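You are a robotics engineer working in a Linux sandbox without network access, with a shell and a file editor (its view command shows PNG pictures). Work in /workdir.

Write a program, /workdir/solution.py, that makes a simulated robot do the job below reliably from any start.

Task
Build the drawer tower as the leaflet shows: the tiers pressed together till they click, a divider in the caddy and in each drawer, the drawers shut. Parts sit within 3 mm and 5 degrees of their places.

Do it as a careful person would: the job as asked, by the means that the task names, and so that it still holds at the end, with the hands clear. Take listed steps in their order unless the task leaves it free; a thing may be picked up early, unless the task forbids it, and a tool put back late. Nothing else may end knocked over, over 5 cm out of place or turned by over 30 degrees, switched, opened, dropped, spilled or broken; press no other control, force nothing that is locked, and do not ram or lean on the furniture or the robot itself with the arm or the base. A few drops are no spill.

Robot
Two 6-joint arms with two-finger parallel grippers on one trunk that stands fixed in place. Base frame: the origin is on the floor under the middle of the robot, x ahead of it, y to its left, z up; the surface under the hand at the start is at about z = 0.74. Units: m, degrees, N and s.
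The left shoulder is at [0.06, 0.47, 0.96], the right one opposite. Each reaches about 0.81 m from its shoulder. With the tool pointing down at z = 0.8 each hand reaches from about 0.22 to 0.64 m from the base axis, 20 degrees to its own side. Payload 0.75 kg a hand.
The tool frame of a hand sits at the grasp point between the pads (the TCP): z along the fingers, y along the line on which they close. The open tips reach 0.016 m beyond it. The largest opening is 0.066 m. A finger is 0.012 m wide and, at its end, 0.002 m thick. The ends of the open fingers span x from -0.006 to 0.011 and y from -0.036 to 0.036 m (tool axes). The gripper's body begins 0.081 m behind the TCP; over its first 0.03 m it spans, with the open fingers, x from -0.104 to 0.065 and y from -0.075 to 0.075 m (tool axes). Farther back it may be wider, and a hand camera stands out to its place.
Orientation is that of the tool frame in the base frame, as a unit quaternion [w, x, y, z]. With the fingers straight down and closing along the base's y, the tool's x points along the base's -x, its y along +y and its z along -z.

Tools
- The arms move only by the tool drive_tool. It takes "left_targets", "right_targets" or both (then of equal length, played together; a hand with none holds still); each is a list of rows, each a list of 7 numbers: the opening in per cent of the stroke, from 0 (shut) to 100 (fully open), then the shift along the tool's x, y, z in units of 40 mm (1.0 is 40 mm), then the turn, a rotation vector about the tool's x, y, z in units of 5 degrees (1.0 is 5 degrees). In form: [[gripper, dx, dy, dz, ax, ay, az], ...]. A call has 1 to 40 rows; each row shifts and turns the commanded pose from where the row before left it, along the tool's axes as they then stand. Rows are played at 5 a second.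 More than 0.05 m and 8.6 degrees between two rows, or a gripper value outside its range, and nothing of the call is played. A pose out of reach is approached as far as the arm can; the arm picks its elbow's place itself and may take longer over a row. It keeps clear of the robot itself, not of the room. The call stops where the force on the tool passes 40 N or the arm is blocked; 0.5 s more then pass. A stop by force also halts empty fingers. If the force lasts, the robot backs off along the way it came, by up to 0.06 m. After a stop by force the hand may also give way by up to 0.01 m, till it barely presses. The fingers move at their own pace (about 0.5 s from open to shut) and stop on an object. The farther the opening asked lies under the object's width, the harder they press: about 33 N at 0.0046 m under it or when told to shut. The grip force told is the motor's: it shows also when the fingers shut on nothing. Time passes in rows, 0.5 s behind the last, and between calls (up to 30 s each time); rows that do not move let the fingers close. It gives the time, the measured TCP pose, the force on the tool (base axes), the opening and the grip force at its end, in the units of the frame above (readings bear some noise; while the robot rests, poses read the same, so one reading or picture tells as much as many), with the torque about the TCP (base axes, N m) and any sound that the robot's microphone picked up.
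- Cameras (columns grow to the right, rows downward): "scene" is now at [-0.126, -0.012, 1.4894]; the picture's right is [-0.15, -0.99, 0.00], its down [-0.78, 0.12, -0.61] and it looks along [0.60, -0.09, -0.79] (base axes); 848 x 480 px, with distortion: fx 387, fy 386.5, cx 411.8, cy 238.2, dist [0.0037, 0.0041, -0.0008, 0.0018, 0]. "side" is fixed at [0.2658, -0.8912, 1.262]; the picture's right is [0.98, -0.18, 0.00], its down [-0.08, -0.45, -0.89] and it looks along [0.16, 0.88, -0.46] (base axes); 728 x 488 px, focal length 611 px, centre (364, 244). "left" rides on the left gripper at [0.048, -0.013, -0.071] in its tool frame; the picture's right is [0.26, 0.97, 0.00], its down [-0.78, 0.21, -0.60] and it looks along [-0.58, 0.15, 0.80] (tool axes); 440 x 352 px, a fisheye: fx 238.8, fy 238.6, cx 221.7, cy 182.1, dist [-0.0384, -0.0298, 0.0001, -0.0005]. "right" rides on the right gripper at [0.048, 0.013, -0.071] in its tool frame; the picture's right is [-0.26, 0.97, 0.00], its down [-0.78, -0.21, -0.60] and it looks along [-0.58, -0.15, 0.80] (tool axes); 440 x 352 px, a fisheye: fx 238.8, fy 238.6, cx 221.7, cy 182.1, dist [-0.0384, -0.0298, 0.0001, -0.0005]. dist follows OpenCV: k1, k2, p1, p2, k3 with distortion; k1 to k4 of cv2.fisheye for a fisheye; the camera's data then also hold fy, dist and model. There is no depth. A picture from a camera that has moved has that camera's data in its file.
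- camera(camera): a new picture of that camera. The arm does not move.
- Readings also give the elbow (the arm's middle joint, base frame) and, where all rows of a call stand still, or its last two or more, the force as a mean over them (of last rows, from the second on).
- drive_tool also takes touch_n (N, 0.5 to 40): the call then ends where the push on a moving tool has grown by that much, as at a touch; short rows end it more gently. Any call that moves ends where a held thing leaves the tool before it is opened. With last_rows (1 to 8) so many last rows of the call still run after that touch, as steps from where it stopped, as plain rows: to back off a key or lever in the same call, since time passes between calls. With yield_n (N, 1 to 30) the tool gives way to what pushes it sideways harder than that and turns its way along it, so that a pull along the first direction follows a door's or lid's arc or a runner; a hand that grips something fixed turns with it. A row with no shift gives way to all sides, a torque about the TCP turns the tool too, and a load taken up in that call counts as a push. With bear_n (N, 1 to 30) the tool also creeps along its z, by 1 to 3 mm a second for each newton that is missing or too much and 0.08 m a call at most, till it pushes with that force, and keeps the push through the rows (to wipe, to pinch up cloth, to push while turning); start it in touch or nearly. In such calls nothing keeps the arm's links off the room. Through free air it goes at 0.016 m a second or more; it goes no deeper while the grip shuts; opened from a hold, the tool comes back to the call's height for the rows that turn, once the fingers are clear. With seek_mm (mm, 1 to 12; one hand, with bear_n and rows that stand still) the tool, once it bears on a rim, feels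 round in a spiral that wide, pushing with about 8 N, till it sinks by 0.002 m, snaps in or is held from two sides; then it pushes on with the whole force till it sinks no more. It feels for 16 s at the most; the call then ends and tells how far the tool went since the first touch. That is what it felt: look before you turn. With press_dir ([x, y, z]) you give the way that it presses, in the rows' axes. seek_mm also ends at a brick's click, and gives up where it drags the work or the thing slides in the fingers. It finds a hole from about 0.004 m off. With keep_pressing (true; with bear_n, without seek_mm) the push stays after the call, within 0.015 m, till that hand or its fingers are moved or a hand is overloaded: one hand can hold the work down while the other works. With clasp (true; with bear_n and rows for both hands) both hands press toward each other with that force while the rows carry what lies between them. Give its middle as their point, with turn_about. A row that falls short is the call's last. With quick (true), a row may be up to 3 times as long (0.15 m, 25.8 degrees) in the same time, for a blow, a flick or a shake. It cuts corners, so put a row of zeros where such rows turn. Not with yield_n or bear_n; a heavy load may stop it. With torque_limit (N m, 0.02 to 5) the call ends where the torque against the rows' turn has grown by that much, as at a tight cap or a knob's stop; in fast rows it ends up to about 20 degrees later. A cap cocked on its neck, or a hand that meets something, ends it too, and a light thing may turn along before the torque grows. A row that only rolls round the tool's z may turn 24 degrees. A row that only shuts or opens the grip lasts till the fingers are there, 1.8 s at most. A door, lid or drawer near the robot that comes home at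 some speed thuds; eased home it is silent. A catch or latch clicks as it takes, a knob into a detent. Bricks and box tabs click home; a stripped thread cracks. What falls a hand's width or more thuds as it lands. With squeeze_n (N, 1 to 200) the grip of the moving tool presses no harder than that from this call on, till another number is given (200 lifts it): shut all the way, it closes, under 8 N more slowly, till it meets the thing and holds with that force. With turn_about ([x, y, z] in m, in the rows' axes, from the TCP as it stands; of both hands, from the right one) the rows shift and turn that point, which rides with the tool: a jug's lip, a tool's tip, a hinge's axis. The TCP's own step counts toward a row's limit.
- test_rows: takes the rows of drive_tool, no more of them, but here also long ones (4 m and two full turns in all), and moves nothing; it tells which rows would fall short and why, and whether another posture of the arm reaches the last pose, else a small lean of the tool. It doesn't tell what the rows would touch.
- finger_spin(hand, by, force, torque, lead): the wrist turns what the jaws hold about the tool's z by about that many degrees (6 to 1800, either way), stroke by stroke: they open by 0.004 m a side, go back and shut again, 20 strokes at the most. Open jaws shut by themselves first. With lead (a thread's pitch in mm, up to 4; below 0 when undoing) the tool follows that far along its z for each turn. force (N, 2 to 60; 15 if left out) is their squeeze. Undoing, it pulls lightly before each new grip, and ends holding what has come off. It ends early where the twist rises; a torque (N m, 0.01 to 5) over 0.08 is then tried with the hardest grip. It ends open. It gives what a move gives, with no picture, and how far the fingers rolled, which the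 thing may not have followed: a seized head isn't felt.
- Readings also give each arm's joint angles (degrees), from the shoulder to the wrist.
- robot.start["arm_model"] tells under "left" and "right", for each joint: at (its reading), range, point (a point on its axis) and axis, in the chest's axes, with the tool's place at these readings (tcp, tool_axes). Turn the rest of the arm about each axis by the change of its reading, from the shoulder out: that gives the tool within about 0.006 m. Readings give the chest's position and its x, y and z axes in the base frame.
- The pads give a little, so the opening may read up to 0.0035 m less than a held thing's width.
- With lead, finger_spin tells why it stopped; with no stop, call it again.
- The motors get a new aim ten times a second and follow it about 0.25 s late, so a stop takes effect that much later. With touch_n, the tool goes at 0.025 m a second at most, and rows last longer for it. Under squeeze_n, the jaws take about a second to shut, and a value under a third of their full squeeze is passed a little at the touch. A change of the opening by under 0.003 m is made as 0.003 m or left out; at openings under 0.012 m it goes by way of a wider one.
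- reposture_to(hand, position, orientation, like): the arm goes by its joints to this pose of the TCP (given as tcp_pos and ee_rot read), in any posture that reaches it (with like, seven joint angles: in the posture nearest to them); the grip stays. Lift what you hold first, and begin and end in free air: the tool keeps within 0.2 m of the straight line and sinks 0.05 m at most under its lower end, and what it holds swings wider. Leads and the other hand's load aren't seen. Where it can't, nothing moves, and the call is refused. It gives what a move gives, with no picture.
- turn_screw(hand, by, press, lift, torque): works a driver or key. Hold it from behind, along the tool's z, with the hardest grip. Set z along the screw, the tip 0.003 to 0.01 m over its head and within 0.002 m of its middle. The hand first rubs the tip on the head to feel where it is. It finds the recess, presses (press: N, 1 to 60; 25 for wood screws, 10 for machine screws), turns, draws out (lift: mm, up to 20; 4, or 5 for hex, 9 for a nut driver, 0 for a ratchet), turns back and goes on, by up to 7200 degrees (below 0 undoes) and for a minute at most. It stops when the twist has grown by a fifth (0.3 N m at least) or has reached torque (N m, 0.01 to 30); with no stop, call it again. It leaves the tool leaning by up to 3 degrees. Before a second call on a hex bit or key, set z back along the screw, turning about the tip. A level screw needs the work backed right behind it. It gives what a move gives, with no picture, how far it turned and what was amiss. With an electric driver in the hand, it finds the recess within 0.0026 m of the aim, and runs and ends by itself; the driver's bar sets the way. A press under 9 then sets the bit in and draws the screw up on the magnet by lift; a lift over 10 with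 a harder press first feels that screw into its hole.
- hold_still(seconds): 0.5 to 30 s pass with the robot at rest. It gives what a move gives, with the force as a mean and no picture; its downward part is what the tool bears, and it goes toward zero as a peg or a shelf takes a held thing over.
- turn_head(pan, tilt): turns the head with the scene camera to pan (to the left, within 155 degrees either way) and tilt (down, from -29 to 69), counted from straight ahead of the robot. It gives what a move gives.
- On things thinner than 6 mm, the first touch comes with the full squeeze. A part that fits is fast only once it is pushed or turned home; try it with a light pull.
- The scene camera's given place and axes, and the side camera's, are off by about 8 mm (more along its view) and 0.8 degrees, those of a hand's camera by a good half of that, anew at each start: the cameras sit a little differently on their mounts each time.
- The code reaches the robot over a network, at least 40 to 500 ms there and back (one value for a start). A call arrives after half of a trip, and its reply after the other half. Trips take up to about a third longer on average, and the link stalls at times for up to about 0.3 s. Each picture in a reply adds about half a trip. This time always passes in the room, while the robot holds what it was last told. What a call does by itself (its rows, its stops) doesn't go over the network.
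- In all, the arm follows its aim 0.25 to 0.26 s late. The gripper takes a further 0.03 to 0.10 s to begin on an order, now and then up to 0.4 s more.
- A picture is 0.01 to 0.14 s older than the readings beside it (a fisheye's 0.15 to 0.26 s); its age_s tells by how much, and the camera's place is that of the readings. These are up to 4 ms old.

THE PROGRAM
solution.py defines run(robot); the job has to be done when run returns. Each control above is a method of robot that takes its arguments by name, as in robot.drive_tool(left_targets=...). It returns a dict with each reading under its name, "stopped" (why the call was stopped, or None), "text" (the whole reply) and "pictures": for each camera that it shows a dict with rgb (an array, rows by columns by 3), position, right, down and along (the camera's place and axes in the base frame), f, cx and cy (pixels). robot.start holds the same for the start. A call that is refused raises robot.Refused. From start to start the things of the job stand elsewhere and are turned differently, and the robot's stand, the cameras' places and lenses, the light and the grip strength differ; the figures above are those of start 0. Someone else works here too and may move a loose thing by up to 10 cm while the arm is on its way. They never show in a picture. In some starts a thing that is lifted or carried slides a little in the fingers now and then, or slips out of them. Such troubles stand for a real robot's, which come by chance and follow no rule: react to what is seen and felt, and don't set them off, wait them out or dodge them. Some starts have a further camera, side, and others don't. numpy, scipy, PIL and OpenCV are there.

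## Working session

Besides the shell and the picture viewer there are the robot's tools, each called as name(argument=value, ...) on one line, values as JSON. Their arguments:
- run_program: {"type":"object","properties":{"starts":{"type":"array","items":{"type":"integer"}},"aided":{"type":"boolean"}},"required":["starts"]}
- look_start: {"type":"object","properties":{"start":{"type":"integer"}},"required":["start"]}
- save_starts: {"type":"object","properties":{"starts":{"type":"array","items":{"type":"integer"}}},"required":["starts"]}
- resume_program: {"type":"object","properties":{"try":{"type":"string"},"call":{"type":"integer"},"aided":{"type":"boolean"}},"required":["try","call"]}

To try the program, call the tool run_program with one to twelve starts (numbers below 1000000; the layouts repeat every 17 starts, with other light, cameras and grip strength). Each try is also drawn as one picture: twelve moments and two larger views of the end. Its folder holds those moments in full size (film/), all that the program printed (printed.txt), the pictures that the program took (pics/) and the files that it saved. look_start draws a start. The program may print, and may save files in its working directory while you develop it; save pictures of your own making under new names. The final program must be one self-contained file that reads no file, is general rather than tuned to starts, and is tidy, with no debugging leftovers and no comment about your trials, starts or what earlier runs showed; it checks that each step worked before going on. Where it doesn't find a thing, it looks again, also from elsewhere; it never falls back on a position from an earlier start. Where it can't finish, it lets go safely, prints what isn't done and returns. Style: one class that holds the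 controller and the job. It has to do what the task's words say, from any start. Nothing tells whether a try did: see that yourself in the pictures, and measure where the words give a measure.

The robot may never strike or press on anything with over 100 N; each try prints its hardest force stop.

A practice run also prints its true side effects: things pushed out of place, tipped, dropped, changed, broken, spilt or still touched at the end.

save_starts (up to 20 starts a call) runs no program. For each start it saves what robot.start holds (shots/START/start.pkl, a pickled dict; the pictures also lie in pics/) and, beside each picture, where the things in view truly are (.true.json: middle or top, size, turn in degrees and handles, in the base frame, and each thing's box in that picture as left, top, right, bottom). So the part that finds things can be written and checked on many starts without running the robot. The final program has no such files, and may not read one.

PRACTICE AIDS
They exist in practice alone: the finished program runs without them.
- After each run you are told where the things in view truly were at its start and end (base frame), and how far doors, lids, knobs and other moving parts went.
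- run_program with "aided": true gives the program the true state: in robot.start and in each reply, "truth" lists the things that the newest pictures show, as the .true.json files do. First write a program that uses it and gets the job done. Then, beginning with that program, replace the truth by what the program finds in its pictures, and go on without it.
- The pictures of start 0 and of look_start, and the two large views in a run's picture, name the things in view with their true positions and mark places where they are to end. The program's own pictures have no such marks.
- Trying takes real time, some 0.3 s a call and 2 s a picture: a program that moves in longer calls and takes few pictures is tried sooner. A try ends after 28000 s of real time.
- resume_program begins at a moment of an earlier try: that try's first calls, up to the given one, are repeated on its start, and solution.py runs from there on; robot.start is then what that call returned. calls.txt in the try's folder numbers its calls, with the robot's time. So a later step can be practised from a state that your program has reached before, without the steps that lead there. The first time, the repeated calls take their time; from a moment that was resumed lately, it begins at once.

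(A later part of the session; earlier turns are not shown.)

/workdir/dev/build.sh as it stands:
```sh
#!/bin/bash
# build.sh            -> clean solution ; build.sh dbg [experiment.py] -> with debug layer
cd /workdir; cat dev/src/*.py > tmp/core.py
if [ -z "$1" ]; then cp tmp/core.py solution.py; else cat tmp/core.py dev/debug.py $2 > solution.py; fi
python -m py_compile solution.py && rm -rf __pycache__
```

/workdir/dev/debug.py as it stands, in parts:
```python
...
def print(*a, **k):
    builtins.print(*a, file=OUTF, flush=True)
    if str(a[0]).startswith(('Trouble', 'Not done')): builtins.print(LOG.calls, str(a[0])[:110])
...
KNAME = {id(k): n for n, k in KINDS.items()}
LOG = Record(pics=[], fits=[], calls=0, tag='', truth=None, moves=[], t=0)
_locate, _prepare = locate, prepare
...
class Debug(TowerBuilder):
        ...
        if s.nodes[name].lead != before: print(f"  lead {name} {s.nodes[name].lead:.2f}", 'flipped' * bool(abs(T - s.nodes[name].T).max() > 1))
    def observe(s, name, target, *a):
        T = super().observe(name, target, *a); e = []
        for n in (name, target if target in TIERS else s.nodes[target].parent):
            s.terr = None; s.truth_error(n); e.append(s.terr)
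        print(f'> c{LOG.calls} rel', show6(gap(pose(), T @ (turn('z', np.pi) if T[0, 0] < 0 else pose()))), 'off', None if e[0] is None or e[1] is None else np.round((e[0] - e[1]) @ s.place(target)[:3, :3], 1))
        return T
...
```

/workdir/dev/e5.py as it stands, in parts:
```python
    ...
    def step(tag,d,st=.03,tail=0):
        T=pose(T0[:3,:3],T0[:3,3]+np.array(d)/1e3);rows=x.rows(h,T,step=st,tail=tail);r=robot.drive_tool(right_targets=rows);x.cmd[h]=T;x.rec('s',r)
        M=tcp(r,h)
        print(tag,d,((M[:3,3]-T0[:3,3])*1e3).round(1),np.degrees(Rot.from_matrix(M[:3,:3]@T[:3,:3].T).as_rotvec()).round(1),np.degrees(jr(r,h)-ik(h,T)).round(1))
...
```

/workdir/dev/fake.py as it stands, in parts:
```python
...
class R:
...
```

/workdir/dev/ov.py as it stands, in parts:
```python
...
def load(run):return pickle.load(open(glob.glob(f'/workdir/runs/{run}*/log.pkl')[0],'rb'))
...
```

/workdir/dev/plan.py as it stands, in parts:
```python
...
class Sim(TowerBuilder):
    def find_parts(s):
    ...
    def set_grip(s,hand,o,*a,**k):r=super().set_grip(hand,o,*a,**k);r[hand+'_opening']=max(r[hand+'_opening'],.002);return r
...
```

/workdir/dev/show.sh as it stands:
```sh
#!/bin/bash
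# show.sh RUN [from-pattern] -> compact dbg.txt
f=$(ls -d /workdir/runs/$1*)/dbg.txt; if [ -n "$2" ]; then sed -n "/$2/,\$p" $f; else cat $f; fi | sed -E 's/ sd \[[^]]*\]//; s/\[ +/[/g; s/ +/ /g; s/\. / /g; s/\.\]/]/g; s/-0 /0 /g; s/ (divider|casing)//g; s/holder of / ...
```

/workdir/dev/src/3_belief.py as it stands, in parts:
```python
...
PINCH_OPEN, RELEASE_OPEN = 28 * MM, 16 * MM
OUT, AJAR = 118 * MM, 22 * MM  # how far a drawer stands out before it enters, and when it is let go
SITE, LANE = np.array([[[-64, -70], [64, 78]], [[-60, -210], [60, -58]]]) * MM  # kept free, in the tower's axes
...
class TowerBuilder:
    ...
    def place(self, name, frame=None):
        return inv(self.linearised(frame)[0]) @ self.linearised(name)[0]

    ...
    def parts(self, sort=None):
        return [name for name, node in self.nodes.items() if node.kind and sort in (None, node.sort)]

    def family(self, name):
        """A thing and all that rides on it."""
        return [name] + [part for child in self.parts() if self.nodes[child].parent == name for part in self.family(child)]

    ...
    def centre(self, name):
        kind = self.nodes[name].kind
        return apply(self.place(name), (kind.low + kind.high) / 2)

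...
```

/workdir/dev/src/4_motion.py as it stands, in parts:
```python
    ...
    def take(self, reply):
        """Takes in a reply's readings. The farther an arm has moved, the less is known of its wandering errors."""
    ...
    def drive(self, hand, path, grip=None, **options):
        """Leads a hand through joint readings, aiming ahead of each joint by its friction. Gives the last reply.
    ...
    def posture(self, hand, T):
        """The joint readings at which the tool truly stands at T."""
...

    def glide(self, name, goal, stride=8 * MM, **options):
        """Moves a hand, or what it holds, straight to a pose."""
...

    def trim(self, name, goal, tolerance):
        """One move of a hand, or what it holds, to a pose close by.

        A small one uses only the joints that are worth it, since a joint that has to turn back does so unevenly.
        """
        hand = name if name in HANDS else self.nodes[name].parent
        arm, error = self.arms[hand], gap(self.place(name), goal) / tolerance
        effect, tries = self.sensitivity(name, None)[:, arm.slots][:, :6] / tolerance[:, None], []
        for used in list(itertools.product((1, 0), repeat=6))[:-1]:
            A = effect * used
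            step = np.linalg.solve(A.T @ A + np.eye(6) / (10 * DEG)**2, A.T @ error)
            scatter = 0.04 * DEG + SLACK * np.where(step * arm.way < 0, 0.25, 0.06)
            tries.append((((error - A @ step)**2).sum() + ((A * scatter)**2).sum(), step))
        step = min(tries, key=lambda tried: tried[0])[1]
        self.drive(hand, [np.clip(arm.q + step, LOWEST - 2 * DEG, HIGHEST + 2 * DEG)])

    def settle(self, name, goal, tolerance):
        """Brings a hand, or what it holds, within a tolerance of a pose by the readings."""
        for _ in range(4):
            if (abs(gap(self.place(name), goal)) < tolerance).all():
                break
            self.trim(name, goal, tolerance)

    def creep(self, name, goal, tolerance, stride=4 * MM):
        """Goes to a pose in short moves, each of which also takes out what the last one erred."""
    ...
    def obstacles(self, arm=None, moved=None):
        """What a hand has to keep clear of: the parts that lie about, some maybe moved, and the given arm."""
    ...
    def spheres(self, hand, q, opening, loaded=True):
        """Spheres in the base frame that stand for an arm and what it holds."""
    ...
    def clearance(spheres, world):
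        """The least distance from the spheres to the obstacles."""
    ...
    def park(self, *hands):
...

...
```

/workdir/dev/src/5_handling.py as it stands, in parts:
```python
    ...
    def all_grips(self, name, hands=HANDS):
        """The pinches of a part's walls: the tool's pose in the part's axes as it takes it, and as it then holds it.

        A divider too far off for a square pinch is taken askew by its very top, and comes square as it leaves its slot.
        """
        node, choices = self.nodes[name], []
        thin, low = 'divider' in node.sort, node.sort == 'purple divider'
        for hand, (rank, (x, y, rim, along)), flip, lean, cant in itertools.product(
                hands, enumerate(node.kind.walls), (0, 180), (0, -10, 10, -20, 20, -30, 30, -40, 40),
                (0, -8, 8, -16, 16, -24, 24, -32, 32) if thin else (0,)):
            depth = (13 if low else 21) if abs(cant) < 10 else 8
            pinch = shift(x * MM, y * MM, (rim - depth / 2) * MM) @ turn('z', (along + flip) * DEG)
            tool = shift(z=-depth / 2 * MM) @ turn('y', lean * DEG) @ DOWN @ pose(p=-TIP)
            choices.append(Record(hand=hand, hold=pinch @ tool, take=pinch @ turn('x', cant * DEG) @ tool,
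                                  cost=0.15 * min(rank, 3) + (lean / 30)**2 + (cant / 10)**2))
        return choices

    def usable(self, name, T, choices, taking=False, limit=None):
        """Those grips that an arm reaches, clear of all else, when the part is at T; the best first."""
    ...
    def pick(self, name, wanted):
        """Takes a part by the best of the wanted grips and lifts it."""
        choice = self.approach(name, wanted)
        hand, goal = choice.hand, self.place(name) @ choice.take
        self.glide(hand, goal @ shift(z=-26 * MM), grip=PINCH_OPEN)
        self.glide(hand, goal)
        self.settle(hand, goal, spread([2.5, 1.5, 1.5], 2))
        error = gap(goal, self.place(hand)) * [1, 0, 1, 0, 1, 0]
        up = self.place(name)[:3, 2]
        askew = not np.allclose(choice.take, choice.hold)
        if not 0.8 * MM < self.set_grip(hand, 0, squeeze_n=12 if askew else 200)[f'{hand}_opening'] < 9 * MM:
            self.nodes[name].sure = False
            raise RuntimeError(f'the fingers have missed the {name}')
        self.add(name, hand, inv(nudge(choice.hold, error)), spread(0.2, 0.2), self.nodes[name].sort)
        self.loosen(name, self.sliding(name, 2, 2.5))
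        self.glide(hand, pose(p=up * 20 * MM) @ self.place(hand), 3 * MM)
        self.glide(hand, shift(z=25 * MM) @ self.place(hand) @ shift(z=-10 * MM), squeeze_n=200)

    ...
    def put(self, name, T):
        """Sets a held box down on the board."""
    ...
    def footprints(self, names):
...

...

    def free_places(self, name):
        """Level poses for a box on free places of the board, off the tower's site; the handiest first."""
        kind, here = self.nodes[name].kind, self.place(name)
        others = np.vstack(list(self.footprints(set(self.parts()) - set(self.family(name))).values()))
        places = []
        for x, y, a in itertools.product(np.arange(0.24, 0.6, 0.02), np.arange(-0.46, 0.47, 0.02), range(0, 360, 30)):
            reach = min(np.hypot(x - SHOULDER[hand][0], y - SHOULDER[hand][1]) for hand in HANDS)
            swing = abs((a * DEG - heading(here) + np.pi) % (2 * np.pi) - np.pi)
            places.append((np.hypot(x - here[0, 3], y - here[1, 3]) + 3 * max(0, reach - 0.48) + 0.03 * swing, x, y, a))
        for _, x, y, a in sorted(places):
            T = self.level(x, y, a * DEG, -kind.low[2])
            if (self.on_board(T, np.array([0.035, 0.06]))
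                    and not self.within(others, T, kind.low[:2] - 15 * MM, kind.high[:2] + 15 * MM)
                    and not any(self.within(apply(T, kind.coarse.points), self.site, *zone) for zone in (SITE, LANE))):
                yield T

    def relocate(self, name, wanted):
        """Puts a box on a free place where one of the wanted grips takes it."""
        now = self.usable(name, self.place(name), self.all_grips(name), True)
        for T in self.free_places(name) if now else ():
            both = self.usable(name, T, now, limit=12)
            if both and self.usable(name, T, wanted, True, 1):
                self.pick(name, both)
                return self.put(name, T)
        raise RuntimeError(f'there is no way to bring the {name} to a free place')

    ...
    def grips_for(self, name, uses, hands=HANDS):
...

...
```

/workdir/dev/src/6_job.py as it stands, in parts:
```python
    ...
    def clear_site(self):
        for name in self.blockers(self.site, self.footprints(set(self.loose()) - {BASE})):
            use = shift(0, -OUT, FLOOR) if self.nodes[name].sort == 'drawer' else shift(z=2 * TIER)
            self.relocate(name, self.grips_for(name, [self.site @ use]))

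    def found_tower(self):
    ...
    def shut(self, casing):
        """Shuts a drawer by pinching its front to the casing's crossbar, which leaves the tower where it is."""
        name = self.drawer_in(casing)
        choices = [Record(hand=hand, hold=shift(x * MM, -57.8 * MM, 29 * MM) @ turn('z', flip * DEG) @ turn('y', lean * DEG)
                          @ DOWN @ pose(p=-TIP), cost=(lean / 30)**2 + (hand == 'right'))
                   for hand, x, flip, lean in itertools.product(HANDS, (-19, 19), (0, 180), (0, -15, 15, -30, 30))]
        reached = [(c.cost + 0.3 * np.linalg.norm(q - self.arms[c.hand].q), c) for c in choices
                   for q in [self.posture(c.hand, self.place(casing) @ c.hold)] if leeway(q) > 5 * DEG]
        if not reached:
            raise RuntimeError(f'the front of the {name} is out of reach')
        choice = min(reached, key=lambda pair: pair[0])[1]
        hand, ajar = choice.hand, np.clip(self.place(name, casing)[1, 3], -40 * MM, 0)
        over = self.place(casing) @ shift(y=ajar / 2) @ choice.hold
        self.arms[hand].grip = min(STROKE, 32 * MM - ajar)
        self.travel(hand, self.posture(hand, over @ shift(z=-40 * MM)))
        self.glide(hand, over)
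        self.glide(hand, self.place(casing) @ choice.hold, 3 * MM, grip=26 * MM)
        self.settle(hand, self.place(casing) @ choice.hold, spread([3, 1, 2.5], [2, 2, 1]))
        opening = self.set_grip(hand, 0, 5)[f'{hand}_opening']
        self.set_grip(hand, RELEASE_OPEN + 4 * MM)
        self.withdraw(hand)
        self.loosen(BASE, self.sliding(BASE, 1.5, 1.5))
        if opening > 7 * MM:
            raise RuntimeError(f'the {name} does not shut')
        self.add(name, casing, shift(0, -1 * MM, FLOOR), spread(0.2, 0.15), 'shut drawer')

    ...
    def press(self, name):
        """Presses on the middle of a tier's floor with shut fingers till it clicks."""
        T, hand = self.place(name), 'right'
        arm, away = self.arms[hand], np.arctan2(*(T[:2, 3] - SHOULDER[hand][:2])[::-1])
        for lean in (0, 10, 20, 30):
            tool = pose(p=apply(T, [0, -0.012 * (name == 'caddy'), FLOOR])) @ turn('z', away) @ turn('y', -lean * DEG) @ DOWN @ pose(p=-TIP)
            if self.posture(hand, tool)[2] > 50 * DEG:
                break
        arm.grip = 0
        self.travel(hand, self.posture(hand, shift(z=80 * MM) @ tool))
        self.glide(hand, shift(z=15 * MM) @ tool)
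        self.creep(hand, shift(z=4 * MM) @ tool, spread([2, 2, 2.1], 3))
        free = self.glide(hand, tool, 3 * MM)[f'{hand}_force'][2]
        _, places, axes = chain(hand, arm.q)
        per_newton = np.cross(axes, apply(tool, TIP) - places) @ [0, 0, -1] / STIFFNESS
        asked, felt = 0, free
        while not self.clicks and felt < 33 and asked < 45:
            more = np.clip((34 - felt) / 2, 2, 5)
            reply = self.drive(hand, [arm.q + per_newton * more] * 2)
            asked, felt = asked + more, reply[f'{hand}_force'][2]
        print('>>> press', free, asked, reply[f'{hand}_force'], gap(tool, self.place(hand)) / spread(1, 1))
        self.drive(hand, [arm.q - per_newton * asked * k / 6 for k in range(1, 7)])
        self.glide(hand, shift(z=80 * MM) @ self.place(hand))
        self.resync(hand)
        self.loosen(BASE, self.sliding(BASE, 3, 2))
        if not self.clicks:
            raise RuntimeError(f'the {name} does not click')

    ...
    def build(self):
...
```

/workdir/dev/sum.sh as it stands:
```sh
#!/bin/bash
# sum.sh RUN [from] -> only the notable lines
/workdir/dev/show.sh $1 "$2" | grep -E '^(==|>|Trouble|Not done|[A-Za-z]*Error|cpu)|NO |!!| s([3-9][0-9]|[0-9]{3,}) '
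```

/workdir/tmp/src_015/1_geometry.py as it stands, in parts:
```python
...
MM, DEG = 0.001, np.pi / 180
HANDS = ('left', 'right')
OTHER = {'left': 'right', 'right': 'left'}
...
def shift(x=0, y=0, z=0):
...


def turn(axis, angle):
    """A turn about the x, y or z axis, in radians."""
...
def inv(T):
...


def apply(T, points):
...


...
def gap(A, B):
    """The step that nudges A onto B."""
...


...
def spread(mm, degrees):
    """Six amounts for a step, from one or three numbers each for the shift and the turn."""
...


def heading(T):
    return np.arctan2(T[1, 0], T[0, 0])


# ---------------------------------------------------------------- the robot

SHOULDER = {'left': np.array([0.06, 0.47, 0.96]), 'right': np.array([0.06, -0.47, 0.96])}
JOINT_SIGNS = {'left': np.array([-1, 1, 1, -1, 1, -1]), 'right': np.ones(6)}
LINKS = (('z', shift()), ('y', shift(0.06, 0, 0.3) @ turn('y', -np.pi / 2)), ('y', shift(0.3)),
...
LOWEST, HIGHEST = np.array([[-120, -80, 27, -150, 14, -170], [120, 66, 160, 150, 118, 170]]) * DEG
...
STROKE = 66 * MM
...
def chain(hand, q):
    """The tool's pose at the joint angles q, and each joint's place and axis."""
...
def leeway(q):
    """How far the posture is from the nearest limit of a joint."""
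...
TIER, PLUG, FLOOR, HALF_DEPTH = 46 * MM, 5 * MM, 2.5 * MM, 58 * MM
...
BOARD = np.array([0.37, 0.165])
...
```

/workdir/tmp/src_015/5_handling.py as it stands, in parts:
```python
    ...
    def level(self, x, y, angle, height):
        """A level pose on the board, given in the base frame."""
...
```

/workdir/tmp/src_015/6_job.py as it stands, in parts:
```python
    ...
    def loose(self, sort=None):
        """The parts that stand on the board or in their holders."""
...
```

```bash
cd /workdir && python - <<'E'
p='dev/src/6_job.py'; s=open(p).read()
s=s.replace('''        self.arms[hand].grip = min(STROKE, 32 * MM - ajar)
''','''        self.park(OTHER[hand])
        self.arms[hand].grip = min(STROKE, 32 * MM - ajar)
''')
s=s.replace('''        arm.grip = 0
''','''        self.park(OTHER[hand])
        arm.grip = 0
''')
open(p,'w').write(s)
p='dev/src/4_motion.py'; s=open(p).read()
s=s.replace('''    def trim(self, name, goal, tolerance):
        """One move of a hand, or what it holds, to a pose close by.
''','''    def trim(self, name, goal, tolerance):
        """One move of a hand, or what it holds, to a pose close by, unless that promises nothing. Tells if it moved.
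''')
s=s.replace('''        step = min(tries, key=lambda tried: tried[0])[1]
        self.drive(hand, [np.clip(arm.q + step, LOWEST - 2 * DEG, HIGHEST + 2 * DEG)])
''','''        left, step = min(tries, key=lambda tried: tried[0])
        if left > 0.75 * (error**2).sum():
            return False
        self.drive(hand, [np.clip(arm.q + step, LOWEST - 2 * DEG, HIGHEST + 2 * DEG)])
        return True
''')
s=s.replace('''            if (abs(gap(self.place(name), goal)) < tolerance).all():
                break
            self.trim(name, goal, tolerance)
''','''            if (abs(gap(self.place(name), goal)) < tolerance).all() or not self.trim(name, goal, tolerance):
                break
''')
open(p,'w').write(s)
p='dev/src/5_handling.py'; s=open(p).read()
s=s.replace('''        self.glide(hand, goal)
        self.settle(hand, goal, spread([2.5, 1.5, 1.5], 2))
''','''        self.glide(hand, goal @ shift(z=-7 * MM))
        self.creep(hand, goal, spread([2, 1.5, 2.01], 2))
''')
s=s.replace('''        if not 0.8 * MM < self.set_grip(hand, 0, squeeze_n=12 if askew else 200)[f'{hand}_opening'] < 9 * MM:
            self.nodes[name].sure = False
''','''        if not 0.8 * MM < self.set_grip(hand, 0, squeeze_n=12 if askew else 200)[f'{hand}_opening'] < 9 * MM:
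            self.nodes[name].sure = False
            self.set_grip(hand, PINCH_OPEN)
''')
open(p,'w').write(s)
p='dev/debug.py'; s=open(p).read()
s=s.replace("    def observe(s,","""    def drive(s, hand, path, *a, **k):
        arm = s.arms[hand]; before = arm.q, arm.way, arm.aim
        r = super().drive(hand, path, *a, **k)
        LOG.drives.append((LOG.calls, hand, *before, np.array(path), arm.q, arm.way, arm.aim)); return r
    def observe(s,""").replace("moves=[],","moves=[], drives=[],")
open(p,'w').write(s)
E
dev/build.sh dbg; cat > tmp/l12.py <<'E'
import sys; sys.argv=sys.argv[:1]
exec(open('/workdir/dev/plan.py').read())
class T(Sim):
    def relocate(s,name,wanted):
        now=s.usable(name,s.place(name),s.all_grips(name),True)
        print(name,s.centre(name).round(3),heading(s.place(name))/DEG,'site',s.site[:2,3],'now',[(c.hand[0],(c.hold[:2,3]*1e3).round()) for c in now[:6]],len(now),'wanted',len(wanted))
        print([ (T[:2,3].round(2).tolist(),round(heading(T)/DEG),len(s.usable(name,T,now,limit=1)),len(s.usable(name,T,wanted,True,1))) for T in itertools.islice(s.free_places(name),0,400,25)])
        print({n:s.centre(n)[:2].round(2).tolist() for n in s.loose()})
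        super().relocate(name,wanted)
    def attempt(s,step,*a): step(*a); return True
b=T(R(12));b.i=12;b.notes=[];b.build()
E
python tmp/l12.py 2>&1 | cut -c1-900 | grep -v '^ '
```

```text
drawer 1 [0.41 0.09 0.77] 56.00000000000001 site [ 0.42 -0.  ] now [('l', array([-26., -59.])), ('l', array([-16., -59.])), ('l', array([-23., -59.])), ('l', array([-14., -59.])), ('l', array([ 16., -59.])), ('l', array([ 26., -59.]))] 82 wanted 80
[]
{'drawer 1': [0.4, 0.09], 'purple divider 1': [0.56, 0.14], 'drawer 2': [0.44, 0.36], 'purple divider 2': [0.61, 0.13], 'drawer 3': [0.62, 0.35], 'purple divider 3': [0.65, 0.13], 'yellow divider': [0.57, -0.18], 'pink casing': [0.34, -0.38], 'teal casing': [0.47, -0.22], 'caddy': [0.64, -0.33], 'white casing': [0.54, -0.02]}
Traceback (most recent call last):
RuntimeError: there is no way to bring the drawer 1 to a free place
```

```bash
cd /workdir && python - <<'E'
p='dev/src/5_handling.py'; s=open(p).read()
a=s.index("    def free_places("); b=s.index("    def relocate(")
s=s[:a]+'''    def free_places(self, name):
        """Level poses for a box on free places of the board, off the tower's site; the handiest first."""
        kind, here, board = self.nodes[name].kind, self.place(name), self.place('board')
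        taken = [points[::4] for points in self.footprints(set(self.parts()) - set(self.family(name))).values()]
        taken += [apply(self.site, lattice(low + 5 * MM, high - 5 * MM, 0.02)) for low, high in (SITE, LANE)]
        spots = apply(board, lattice(0.03 - BOARD, BOARD - 0.03, 0.012))
        reach = cdist(spots[:, :2], [SHOULDER[hand][:2] for hand in HANDS]).min(1)
        inside = (BOARD - abs(apply(inv(board), spots)[:, :2])).min(1)
        cost = np.linalg.norm(spots - here[:3, 3], axis=1) + 3 * np.maximum(0, reach - 0.48) + 3 * np.maximum(0, 0.06 - inside)
        places = []
        for angle in np.arange(0, 360, 15) * DEG:
            axes = turn('z', angle)[:3, :2]
            low, high = (spots @ axes + end[:2] for end in (kind.low, kind.high))
            room = np.maximum(low[:, None] - np.vstack(taken) @ axes, np.vstack(taken) @ axes - high[:, None]).max(2).min(1)
            swing = abs((angle - heading(here) + np.pi) % (2 * np.pi) - np.pi)
            total = cost + 0.03 * swing + 15 * np.maximum(0, 18 * MM - room)
            places += [(total[k], *spots[k, :2], angle) for k in np.flatnonzero(room > 6 * MM)]
        return (self.level(*place[1:], -kind.low[2]) for place in sorted(places))

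'''+s[b:]
open(p,'w').write(s)
p='dev/src/1_geometry.py'; s=open(p).read()
s=s.replace('''def heading(T):
    return np.arctan2(T[1, 0], T[0, 0])
''','''def heading(T):
    return np.arctan2(T[1, 0], T[0, 0])


def lattice(low, high, pitch):
    """Points about a pitch apart that fill a rectangle in the plane z = 0."""
    return np.array(list(itertools.product(*(np.linspace(a, b, int((b - a) / pitch) + 2) for a, b in zip(low, high)), [0])))
''')
open(p,'w').write(s)
E
dev/build.sh dbg; time python tmp/l12.py 2>&1 | cut -c1-600 | grep -v '^ '
```

```text
drawer 1 [0.41 0.09 0.77] 56.00000000000001 site [ 0.42 -0.  ] now [('l', array([-26., -59.])), ('l', array([-16., -59.])), ('l', array([-23., -59.])), ('l', array([-14., -59.])), ('l', array([ 16., -59.])), ('l', array([ 26., -59.]))] 82 wanted 80
[([0.36, -0.14], 0, 1, 1), ([0.35, -0.18], 165, 1, 1), ([0.35, -0.14], -105, 1, 1), ([0.34, -0.17], -90, 1, 1), ([0.35, -0.19], 15, 1, 1), ([0.34, -0.2], -165, 1, 1), ([0.34, -0.19], 30, 1, 1), ([0.34, -0.24], -75, 1, 1), ([0.34, -0.21], -120, 1, 1), ([0.35, -0.23], -105, 1, 1), ([0.34, -0.19], -135, 1, 1), ([0.34, -0.17], -165, 1, 1), ([0.35, -0.22], -30, 1, 0), ([0.33, -0.25], 105, 1, 1), ([0.49, -0.35], 105, 1, 1), ([0.33, -0.25], 180, 1, 1)]
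{'drawer 1': [0.4, 0.09], 'purple divider 1': [0.56, 0.14], 'drawer 2': [0.44, 0.36], 'purple divider 2': [0.61, 0.13], 'drawer 3': [0.62, 0.35], 'purple divider 3': [0.65, 0.13], 'yellow divider': [0.57, -0.18], 'pink casing': [0.34, -0.38], 'teal casing': [0.47, -0.22], 'caddy': [0.64, -0.33], 'white casing': [0.54, -0.02]}
drawer 1 [ 0.36 -0.16  0.77] 0.11864045419890834 site [ 0.42 -0.  ] now [('r', array([-16., -59.])), ('r', array([-14., -59.])), ('r', array([-19., -59.])), ('r', array([ 26., -59.])), ('r', array([-26., -59.])), ('r', array([-28., -59.]))] 71 wanted 12
[([0.36, -0.14], 0, 1, 0), ([0.34, -0.18], 0, 1, 0), ([0.37, -0.16], -15, 1, 0), ([0.35, -0.18], -180, 1, 0), ([0.34, -0.19], -120, 1, 0), ([0.34, -0.24], -60, 1, 0), ([0.36, -0.14], 15, 1, 0), ([0.35, -0.22], -15, 1, 0), ([0.35, -0.18], -45, 1, 0), ([0.37, -0.16], -180, 1, 0), ([0.36, -0.19], -165, 1, 0), ([0.34, -0.23], -30, 1, 0), ([0.33, -0.25], -60, 1, 0), ([0.48, -0.35], 105, 1, 0), ([0.51, -0.35], -75, 1, 0), ([0.49, -0.34], 105, 1, 0)]
{'drawer 1': [0.36, -0.16], 'purple divider 1': [0.56, 0.14], 'drawer 2': [0.44, 0.36], 'purple divider 2': [0.61, 0.13], 'drawer 3': [0.62, 0.35], 'purple divider 3': [0.65, 0.13], 'yellow divider': [0.57, -0.18], 'pink casing': [0.34, -0.38], 'teal casing': [0.47, -0.22], 'caddy': [0.64, -0.33], 'white casing': [0.42, -0.0]}
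real	0m31.800s
user	0m32.403s
sys	0m0.505s
```

```bash
cd /workdir && python - <<'E'
p='dev/src/5_handling.py'; s=open(p).read()
s=s.replace('''    def free_places(self, name):
        """Level poses for a box on free places of the board, off the tower's site; the handiest first."""''','''    def free_places(self, name, zones=(SITE,)):
        """Level poses for a box on free places of the board, off these zones round the tower; the handiest first."""''')
s=s.replace("for low, high in (SITE, LANE)]","for low, high in zones]")
s=s.replace('''    def relocate(self, name, wanted):
        """Puts a box on a free place where one of the wanted grips takes it."""
        now = self.usable(name, self.place(name), self.all_grips(name), True)
        for T in self.free_places(name) if now else ():
            both = self.usable(name, T, now, limit=12)
            if both and self.usable(name, T, wanted, True, 1):
                self.pick(name, both)
                return self.put(name, T)
''','''    def relocate(self, name, wanted, zones=(SITE,)):
        """Puts a box on a free place, if it can be on one where one of the wanted grips takes it."""
        now = self.usable(name, self.place(name), self.all_grips(name), True)
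        places = list(self.free_places(name, zones)) if now else []
        for T in itertools.chain((T for T in places if self.usable(name, T, wanted, True, 1)), places):
            both = self.usable(name, T, now, limit=12)
            if both:
                self.pick(name, both)
                return self.put(name, T)
''')
open(p,'w').write(s)
p='dev/src/6_job.py'; s=open(p).read()
s=s.replace('''            use = shift(0, -OUT, FLOOR) if self.nodes[name].sort == 'drawer' else shift(z=2 * TIER)
            self.relocate(name, self.grips_for(name, [self.site @ use]))
''','''            hand, use = ('left', shift(0, -OUT, FLOOR)) if 'drawer' in name else ('right', shift(z=2 * TIER))
            self.relocate(name, self.grips_for(name, [self.site @ use], (hand,)), (SITE, LANE))
''')
open(p,'w').write(s)
E
dev/build.sh dbg; cat > tmp/l11.py <<'E'
import sys; sys.argv=sys.argv[:1]
exec(open('/workdir/dev/plan.py').read())
b=Sim(R(11));b.i=11;b.notes=[];b.find_parts()
for n in ('purple divider 1','purple divider 2'): del b.nodes[n]
n='purple divider 3';T=b.place(n);w=b.obstacles()
out=[]
for c in b.all_grips(n,('left',)):
    q=b.posture('left',T@c.take)
    if leeway(q)>0: out.append((round(c.cost,1),round(np.arccos(-c.hold[2,2])/DEG),round(np.arccos(min(1,c.take[:3,2]@c.hold[:3,2]))/DEG),round(q[2]/DEG),[round(b.clearance(b.spheres('left',q,o,False),w)*1e3,1) for o in (.028,.022,.016)]))
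for o in sorted(out)[:10]:print(*o)
E
python tmp/l11.py | sed 's/np.float64//g'; (cd tmp/p && nohup python ../../dev/plan.py 12 13 14 15 16 2 10 > ../plan.txt 2>&1 &)
```

```text
10.5 10 32 38 [(1.5), (1.8), (2.7)]
10.5 10 32 40 [(1.5), (1.8), (2.8)]
10.7 20 30 41 [(0.8), (1.1), (2.3)]
10.7 20 30 42 [(0.9), (1.1), (2.3)]
10.8 20 30 43 [(0.8), (1.1), (2.3)]
10.8 20 30 44 [(0.9), (1.1), (2.3)]
11.2 30 28 42 [(0.2), (0.5), (1.9)]
11.4 30 28 43 [(0.3), (0.5), (2.0)]
11.4 30 28 44 [(0.2), (0.5), (1.9)]
```

```bash
cd /workdir && python - <<'E'
p='dev/src/5_handling.py'; s=open(p).read()
s=s.replace("(0, -8, 8, -16, 16, -24, 24, -32, 32) if thin","range(-35, 36, 7) if thin")
s=s.replace("depth = (13 if low else 21) if abs(cant) < 10 else 8","depth = (12 if low else 21) if abs(cant) < 10 else 7")
open(p,'w').write(s)
E
sleep 200; cat tmp/plan.txt; dev/build.sh dbg
```

```text
12 dra:l0 whi:l20 SITE 0.42 -0.00 180; dra:l0 [-45,40,22] pur:l20 [-0,40,25] pin:r0 [0,50,21] dra:l0 [-45,40,21] pur:l20c8 [15,40,21] tea:r0 [0,50,21] dra:l0 [-0,40,25] pur:l20c23 [15,40,21] cad:r10 [0,40,19] yel:r30 [-45,40,21] done 13 troubles 0 21s
13 whi:l10 SITE 0.36 -0.00 180; dra:l0 [-45,40,21] pur:l0 [0,40,25] pin:r0 [0,50,21] dra:l0 [-45,40,21] pur:l10 [-0,40,25] tea:r0 [0,50,21] dra:l0 [-45,40,21] pur:l20c8 [-0,40,25] cad:r0 [0,40,19] yel:r20 [-15,40,21] done 13 troubles 0 26s
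14 dra:r10 tea:r0 whi:r0 SITE 0.35 0.00 180; dra:r0 dra:l10 [-30,40,21] pur:l0 [-0,40,25] pin:r0 [0,50,21] dra:l0 [-45,40,21] pur:l10 [-0,40,25] tea:r0 [0,50,21] dra:l0 [-45,40,21] pur:l20c8 [-0,40,25] cad:r0 [0,40,19] yel:r10 [-0,40,25] done 13 troubles 0 34s
15 tea:r0 whi:l10 SITE 0.38 -0.02 180; dra:l0 [-0,40,25] pur:l10 [-0,40,25] pin:r0 [0,50,21] dra:l0 [-45,40,21] pur:l20 [-0,40,25] tea:r0 [0,50,21] dra:l0 [-45,40,21] pur:l20c15 [-0,40,25] cad:r0 [0,40,19] yel:r10 [-0,40,25] done 13 troubles 0 27s
16 whi:l0 SITE 0.30 0.01 180; dra:l0 [-45,40,21] pur:l0 [0,40,26] pin:r0 [0,50,21] dra:l0 [-45,40,21] pur:l0 [-0,40,25] tea:r0 [0,50,21] dra:l0 [-45,40,21] pur:l0 [-0,40,25] cad:r0 [0,40,19] yel:r10 [-0,40,25] done 13 troubles 0 27s
2 dra:r20 whi:r0 SITE 0.38 -0.01 170; dra:r20 dra:l0 [-45,40,21] pur:l10 [-0,40,25] pin:r0 [0,50,21] dra:l0 [-45,40,21] pur:l20c8 [15,40,21] tea:r0 [-0,50,21] dra:l0 [-45,40,21] pur:l20c23 [15,40,21] cad:r0 [0,40,19] yel:r20 [-0,40,25] done 13 troubles 0 35s
10 dra:l0 tea:r0 whi:l20 SITE 0.41 -0.00 180; dra:l0 [-0,40,25] pur:l10 [-0,40,25] pin:r0 [0,50,21] dra:l0 [-45,40,21] pur:l10 [-0,40,25] tea:r0 [-0,50,21] dra:l10 [-0,40,25] pur:l20c8 [-0,40,25] cad:r0 [0,40,19] yel:r30 [-15,40,21] done 13 troubles 0 29s
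```

run_program(starts=[2], aided=true)

```text
start 2: the program ran to its end; ended at 578 s after 276 calls; force stops 0; side effects: none; picture: runs/017_start2/film.png
truly, at the start (base frame, m): small cream drawer middle [0.378, 0.095, 0.773], turned -124.0 degrees; low purple divider middle [0.536, 0.103, 0.767], turned -104.0 degrees; small cream drawer middle [0.465, 0.338, 0.773], turned 25.0 degrees; low purple divider middle [0.582, 0.092, 0.767], turned -104.0 degrees; small cream drawer middle [0.613, 0.228, 0.773], turned -102.0 degrees; low purple divider middle [0.629, 0.08, 0.767], turned -104.0 degrees; tall yellow divider middle [0.51, -0.21, 0.776], turned -104.0 degrees; pink casing middle [0.286, -0.363, 0.778], turned -122.0 degrees; teal casing middle [0.326, -0.151, 0.778], turned 170.0 degrees; white brush caddy middle [0.5, -0.425, 0.786], turned -144.0 degrees; grey work board middle [0.46, -0.038, 0.752], turned -104.0 degrees; white casing middle [0.504, -0.049, 0.778], turned -104.0 degrees
truly, at the end (base frame, m): small cream drawer middle [0.386, -0.005, 0.781], turned -180.0 degrees; low purple divider middle [0.386, -0.018, 0.778], turned 0.0 degrees; small cream drawer middle [0.465, 0.338, 0.773], turned 25.0 degrees; low purple divider middle [0.582, 0.092, 0.767], turned -104.0 degrees; small cream drawer middle [0.613, 0.228, 0.773], turned -102.0 degrees; low purple divider middle [0.629, 0.08, 0.767], turned -104.0 degrees; tall yellow divider middle [0.51, -0.21, 0.776], turned -104.0 degrees; pink casing middle [0.37, -0.366, 0.779], turned -164.0 degrees; teal casing middle [0.326, -0.151, 0.778], turned 170.0 degrees; white brush caddy middle [0.503, -0.424, 0.786], turned -146.0 degrees; white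 casing middle [0.387, -0.019, 0.778], turned -180.0 degrees; grey work board middle [0.46, -0.038, 0.752], turned -104.0 degrees
232 Trouble: the pink casing sits on the rim of the white casing.
244 Trouble: the pink casing is not where it should be.
254 Trouble: the pink casing is not where it should be.
265 Trouble: the pink casing is not where it should be.
276 Trouble: the pink casing is not where it should be.
276 Not done: the pink casing on the white casing, the drawer in the pink casing, the divider in the pink casing,
```

```bash
cd /workdir; dev/sum.sh 017 | head -40;  dev/show.sh 017 'add_tier' | grep -v scene | head -50
```

```text
== find_parts []: call 0 t 0
== found_tower []: call 32 t 87.7
== add_drawer ['white']: call 72 t 164.5
> c93 rel [0.8 -127.5 24.9 -0.1 0.4 -0.9] off [0.3 -0.3 0.6]
> c98 rel [-1.7 -126 3.7 -0.3 -0.3 -0.7] off [0.8 -0.7 -1.6]
> c101 rel [-0.4 -118.2 4.5 -0.2 0.5 -0.3] off [0.5 -0.9 -0.8]
 c103 p33 f101 right white: ok 0.75/93 s43 [-0.1 9.5 0 0 0 0.3] T [4.3 3.4 -0.5] 0.2 0.1/0
> c103 rel [-0.1 -110.7 6.6 0.3 -0.3 -0.2] off [0.2 0.4 -0.8]
> c111 rel [0.2 -129.2 2.8 0.1 0 -0.9] off [0.5 1 -1.5]
> c116 rel [-0.2 -119.7 4.6 0.3 1.6 -0.1] off [-0.1 0.4 -1.7]
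> c118 rel [-0.3 -99.1 3.8 -0.2 -0.4 -0.3] off [-0.1 -0.9 -1.5]
> c120 rel [-0.5 -63.4 2.4 -0.2 -0.3 0 ] off [-0.7 -1.1 -1.9]
> c122 rel [-0.1 -21.4 3 0.1 0.5 -0.2] off [-0.4 -0.2 -1.4]
== add_divider ['white']: call 135 t 278.9
> c153 rel [5.2 0.4 59.3 -0.9 0.1 -0.5] off [0.3 0.8 1.8]
> c162 rel [1.5 2.7 50.3 0.1 -0.6 -0.2] off [0.4 0.7 0.8]
> c168 rel [1.5 0.5 46.6 -0.9 -0.5 -0.3] off [-0.5 0.8 0.1]
 c177 p50 f141 left white: ok 0.87/177 s84 [-1.5 -1.6 -0.7 -0.3 0.1 0 ] T [3.7 2.8 -0.6] 0.3 0.1/0
> c177 rel [-1.7 3.4 34.8 0 -0.3 -0.2] off [-2.7 -0.6 0.3]
> c183 rel [2.2 -0.3 34.6 -1.3 -1 -0.2] off [-1 1.1 0.1]
> c189 rel [-1.2 1.5 38.6 -0.9 -0.1 -0.4] off [-1.1 0.8 0.1]
>>> at [0.32 -0.02 -1.1 -0.83 -0.69 0.36]
> c193 rel [-1.4 0.9 23.3 -0.8 -0.3 0.1] off [-1.5 0.2 -0.2]
>>> got [-1.42 -0.07 -12.19 -0.82 -0.31 0.05] [-7.4 -6.97]
== add_tier ['pink', 'white']: call 204 t 376.3
> c222 rel [-3.3 5.5 74 2.6 0.9 0.1] off [0.1 1.8 0 ]
> c224 rel [-1.2 -0.9 70.9 0.2 -0.3 0 ] off [0.8 1.3 2 ]
> c229 rel [0.2 -0.3 54.8 -0.7 0 0.1] off [0.3 0.2 0.8]
> c232 rel [-0.4 -0.6 48.6 -1.4 0.5 -0.5] off [-0.2 0.1 -0.4]
>>> got [4.42 1.51 3.63 0.71]
Trouble: the pink sits on the rim of the white.
 !! 238 ['heard: thud']
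 c244 p70 f177 left pink: NO 0.26/116 0.24/121 s0 [0 0 0 0 0 0] T [21.5 347.3 82.2] -15.4 0.2/0
Trouble: the pink is not where it should be.
 c245 p71 f179 right pink: NO 0.21/174 s0 [0 0 0 0 0 0] T [21.5 347.3 82.2] -15.4 0.2/0
 c254 p75 f186 left pink: NO 0.41/115 0.41/113 s0 [0 0 0 0 0 0] T [21.4 347.1 80.6] -15.8 0.3/0
Trouble: the pink is not where it should be.
 c265 p80 f195 left pink: NO 0.26/133 0.33/113 s0 [0 0 0 0 0 0] T [19.8 344.3 82.1] -15.5 0.7/0
Trouble: the pink is not where it should be.
 c266 p81 f197 right pink: NO 0.37/126 s0 [0 0 0 0 0 0] T [19.8 344.3 82.1] -15.5 0.7/0
== add_tier ['pink', 'white']: call 204 t 376.3
- c206 stack ['pink', 'white']
- c206 pick ['pink']
 c208 p59 f162 right pink: ok 0.82/117 s3 [-0.7 0.1 0.2 -0.2 0.3 0 ] T [1.7 1.3 0.2] -0.2 1.0/0
 c210 p60 f163 right pink: ok 0.84/152 s5 [-0.8 0 0.1 -0.1 0.3 0.2] T [1.6 1.4 0.1] -0.2 0.9/0
 c219 p61 f164 left white: ok 0.84/96 s2 [-2.5 -1.6 -2.2 -0.2 0 0.7] T [3.1 2.5 -0.2] 0.6 0.2/0
 c222 p62 f165 left pink: ok 0.73/118 s5 [-1.2 2.3 0.5 1.3 0.4 0.2] T [2.8 0.6 -0.3] -0.3 2.6/2
> c222 rel [-3.3 5.5 74 2.6 0.9 0.1] off [0.1 1.8 0 ]
- c222 align ['pink', 'white']
 c224 p63 f166 left pink: ok 0.72/122 0.71/123 s4 [-0.4 0.1 0.2 0.2 0 0.1] T [2.1 1.1 1.6] 0.6 0.3/1
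> c224 rel [-1.2 -0.9 70.9 0.2 -0.3 0 ] off [0.8 1.3 2 ]
- c224 align ['pink', 'white']
 c229 p64 f168 left pink: ok 0.74/102 s9 [0 -0.8 -0.2 -0.4 0.2 -0.1] T [2.7 2.2 0.4] -0.3 0.9/1
> c229 rel [0.2 -0.3 54.8 -0.7 0 0.1] off [0.3 0.2 0.8]
 c232 p65 f169 left pink: ok 0.73/101 s8 [-0.1 -0.7 0.5 -0.5 0.6 0.1] T [3.2 2.3 -0.8] 0.1 1.7/2
> c232 rel [-0.4 -0.6 48.6 -1.4 0.5 -0.5] off [-0.2 0.1 -0.4]
>>> got [4.42 1.51 3.63 0.71]
Trouble: the pink sits on the rim of the white.
- c232 get_clear []
 c234 p66 f170 right pink: ok 0.57/150 s0 [0.4 -0.1 -0.5 -0.1 -0.6 -0.1] T [2 2.7 -0.6] 0.2 1.0/1
- c237 find ['white']
- c237 inspect ['white']
 !! 238 ['heard: thud']
 c239 p68 f175 right white: ok 0.82/20 s0 [-0.3 1 -1.2 0.1 -0.1 -0.3] T [3.1 2.3 -0.4] 0.4 0.2/0
- c239 stack ['pink', 'white']
 c241 p69 f176 left white: ok 0.82/96 s1 [-1.3 -1.8 -2 -0.3 0 0.3] T [3.4 2.4 -0.3] 0.5 0.2/0
 c244 p70 f177 left pink: NO 0.26/116 0.24/121 s0 [0 0 0 0 0 0] T [21.5 347.3 82.2] -15.4 0.2/0
Trouble: the pink is not where it should be.
- c244 get_clear []
 c245 p71 f179 right pink: NO 0.21/174 s0 [0 0 0 0 0 0] T [21.5 347.3 82.2] -15.4 0.2/0
- c248 find ['white']
- c248 inspect ['white']
 c250 p73 f184 right white: ok 0.83/19 s0 [0.5 0.5 -0.6 0 -0.1 -0.1] T [3.3 2.3 -0.3] 0.5 0.2/0
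- c250 stack ['pink', 'white']
 c252 p74 f185 left white: ok 0.83/89 s2 [-2.1 -0.3 -2.6 -0.2 -0.2 0 ] T [4.3 1.6 -0.2] 0.3 0.3/0
 c254 p75 f186 left pink: NO 0.41/115 0.41/113 s0 [0 0 0 0 0 0] T [21.4 347.1 80.6] -15.8 0.3/0
Trouble: the pink is not where it should be.
- c254 get_clear []
 c255 p76 f188 right pink: ok 0.49/150 s21 [1.5 -0.5 -32.6 -0.3 -1.2 0.1] T [20.4 347.4 48 ] -15.7 1.1/0
- c258 find ['white']
- c258 inspect ['white']
 c260 p78 f193 right white: ok 0.74/41 s1 [1.7 0.3 0.3 0.1 0 0.3] T [4.1 1.6 -0.2] 0.3 0.2/0
- c260 stack ['pink', 'white']
 c262 p79 f194 left white: ok 0.82/81 s1 [-0.6 -1.7 -1.6 -0.2 -0.1 0.3] T [4.2 1.6 -0.2] 0.4 0.3/0
 c265 p80 f195 left pink: NO 0.26/133 0.33/113 s0 [0 0 0 0 0 0] T [19.8 344.3 82.1] -15.5 0.7/0
Trouble: the pink is not where it should be.
- c265 get_clear []
 c266 p81 f197 right pink: NO 0.37/126 s0 [0 0 0 0 0 0] T [19.8 344.3 82.1] -15.5 0.7/0
- c269 find ['white']
- c269 inspect ['white']
```

```bash
cd /workdir && cat > dev/slack.py <<'E'
import pickle,glob,sys,numpy as np
np.set_printoptions(precision=2,suppress=True,linewidth=200)
DEG=np.pi/180
for run in sys.argv[1:]:
  for f in sorted(glob.glob(f'/workdir/runs/{run}*/log.pkl')):
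    D=pickle.load(open(f,'rb'))['drives']
    for hand in ('left','right'):
        print(f.split('/')[-2],hand)
        for j in range(6):
            rev=[];same=[]
            for c,h,q0,w0,a0,path,q1,w1,a1 in D:
                if h!=hand or len(path)>1 or abs(path[-1]-q0).max()>3*DEG: continue
                want=path[-1][j]-q0[j]
                if abs(a1[j]-a0[j])<1e-9: continue
                e=(q1[j]-path[-1][j])*np.sign(want)/DEG
                (rev if w1[j]!=w0[j] else same).append((round(e,2),round(want/DEG,2)))
            f2=lambda v:f'n{len(v)} {np.mean([x[0] for x in v]):+.2f}±{np.std([x[0] for x in v]):.2f}' if v else '-'
            print('  ',j,'rev',f2(rev),'same',f2(same), [(float(a),float(b)) for a,b in rev][:12] if j in(0,1,2) and hand=='left' else '')
E
python dev/slack.py 017
```

```text
017_start2 left
   0 rev n5 +0.10±0.15 same n11 +0.01±0.15 [(0.11, 0.29), (-0.09, -0.28), (-0.05, -0.37), (0.27, 1.99), (0.25, 0.49)]
   1 rev n1 +0.11±0.00 same n22 -0.07±0.17 [(0.11, -0.58)]
   2 rev n8 +0.33±0.33 same n15 -0.02±0.27 [(1.03, 0.82), (0.35, -0.62), (0.29, -0.33), (0.21, -0.62), (0.52, 0.62), (0.36, -0.79), (0.11, 1.4), (-0.2, -0.57)]
   3 rev n39 +0.24±0.24 same n10 +0.05±0.28 
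   4 rev n16 +0.29±0.29 same n26 +0.11±0.35 
   5 rev n37 +0.16±0.25 same n15 +0.11±0.18 
017_start2 right
   0 rev n2 +0.12±0.02 same n5 +0.02±0.17 
   1 rev n1 +0.33±0.00 same n6 -0.01±0.14 
   2 rev n2 +0.20±0.26 same n9 -0.08±0.18 
   3 rev n5 +0.34±0.27 same n2 +0.03±0.08 
   4 rev n1 +0.34±0.00 same n12 +0.06±0.28 
   5 rev n8 +0.23±0.31 same n4 +0.32±0.39 
```

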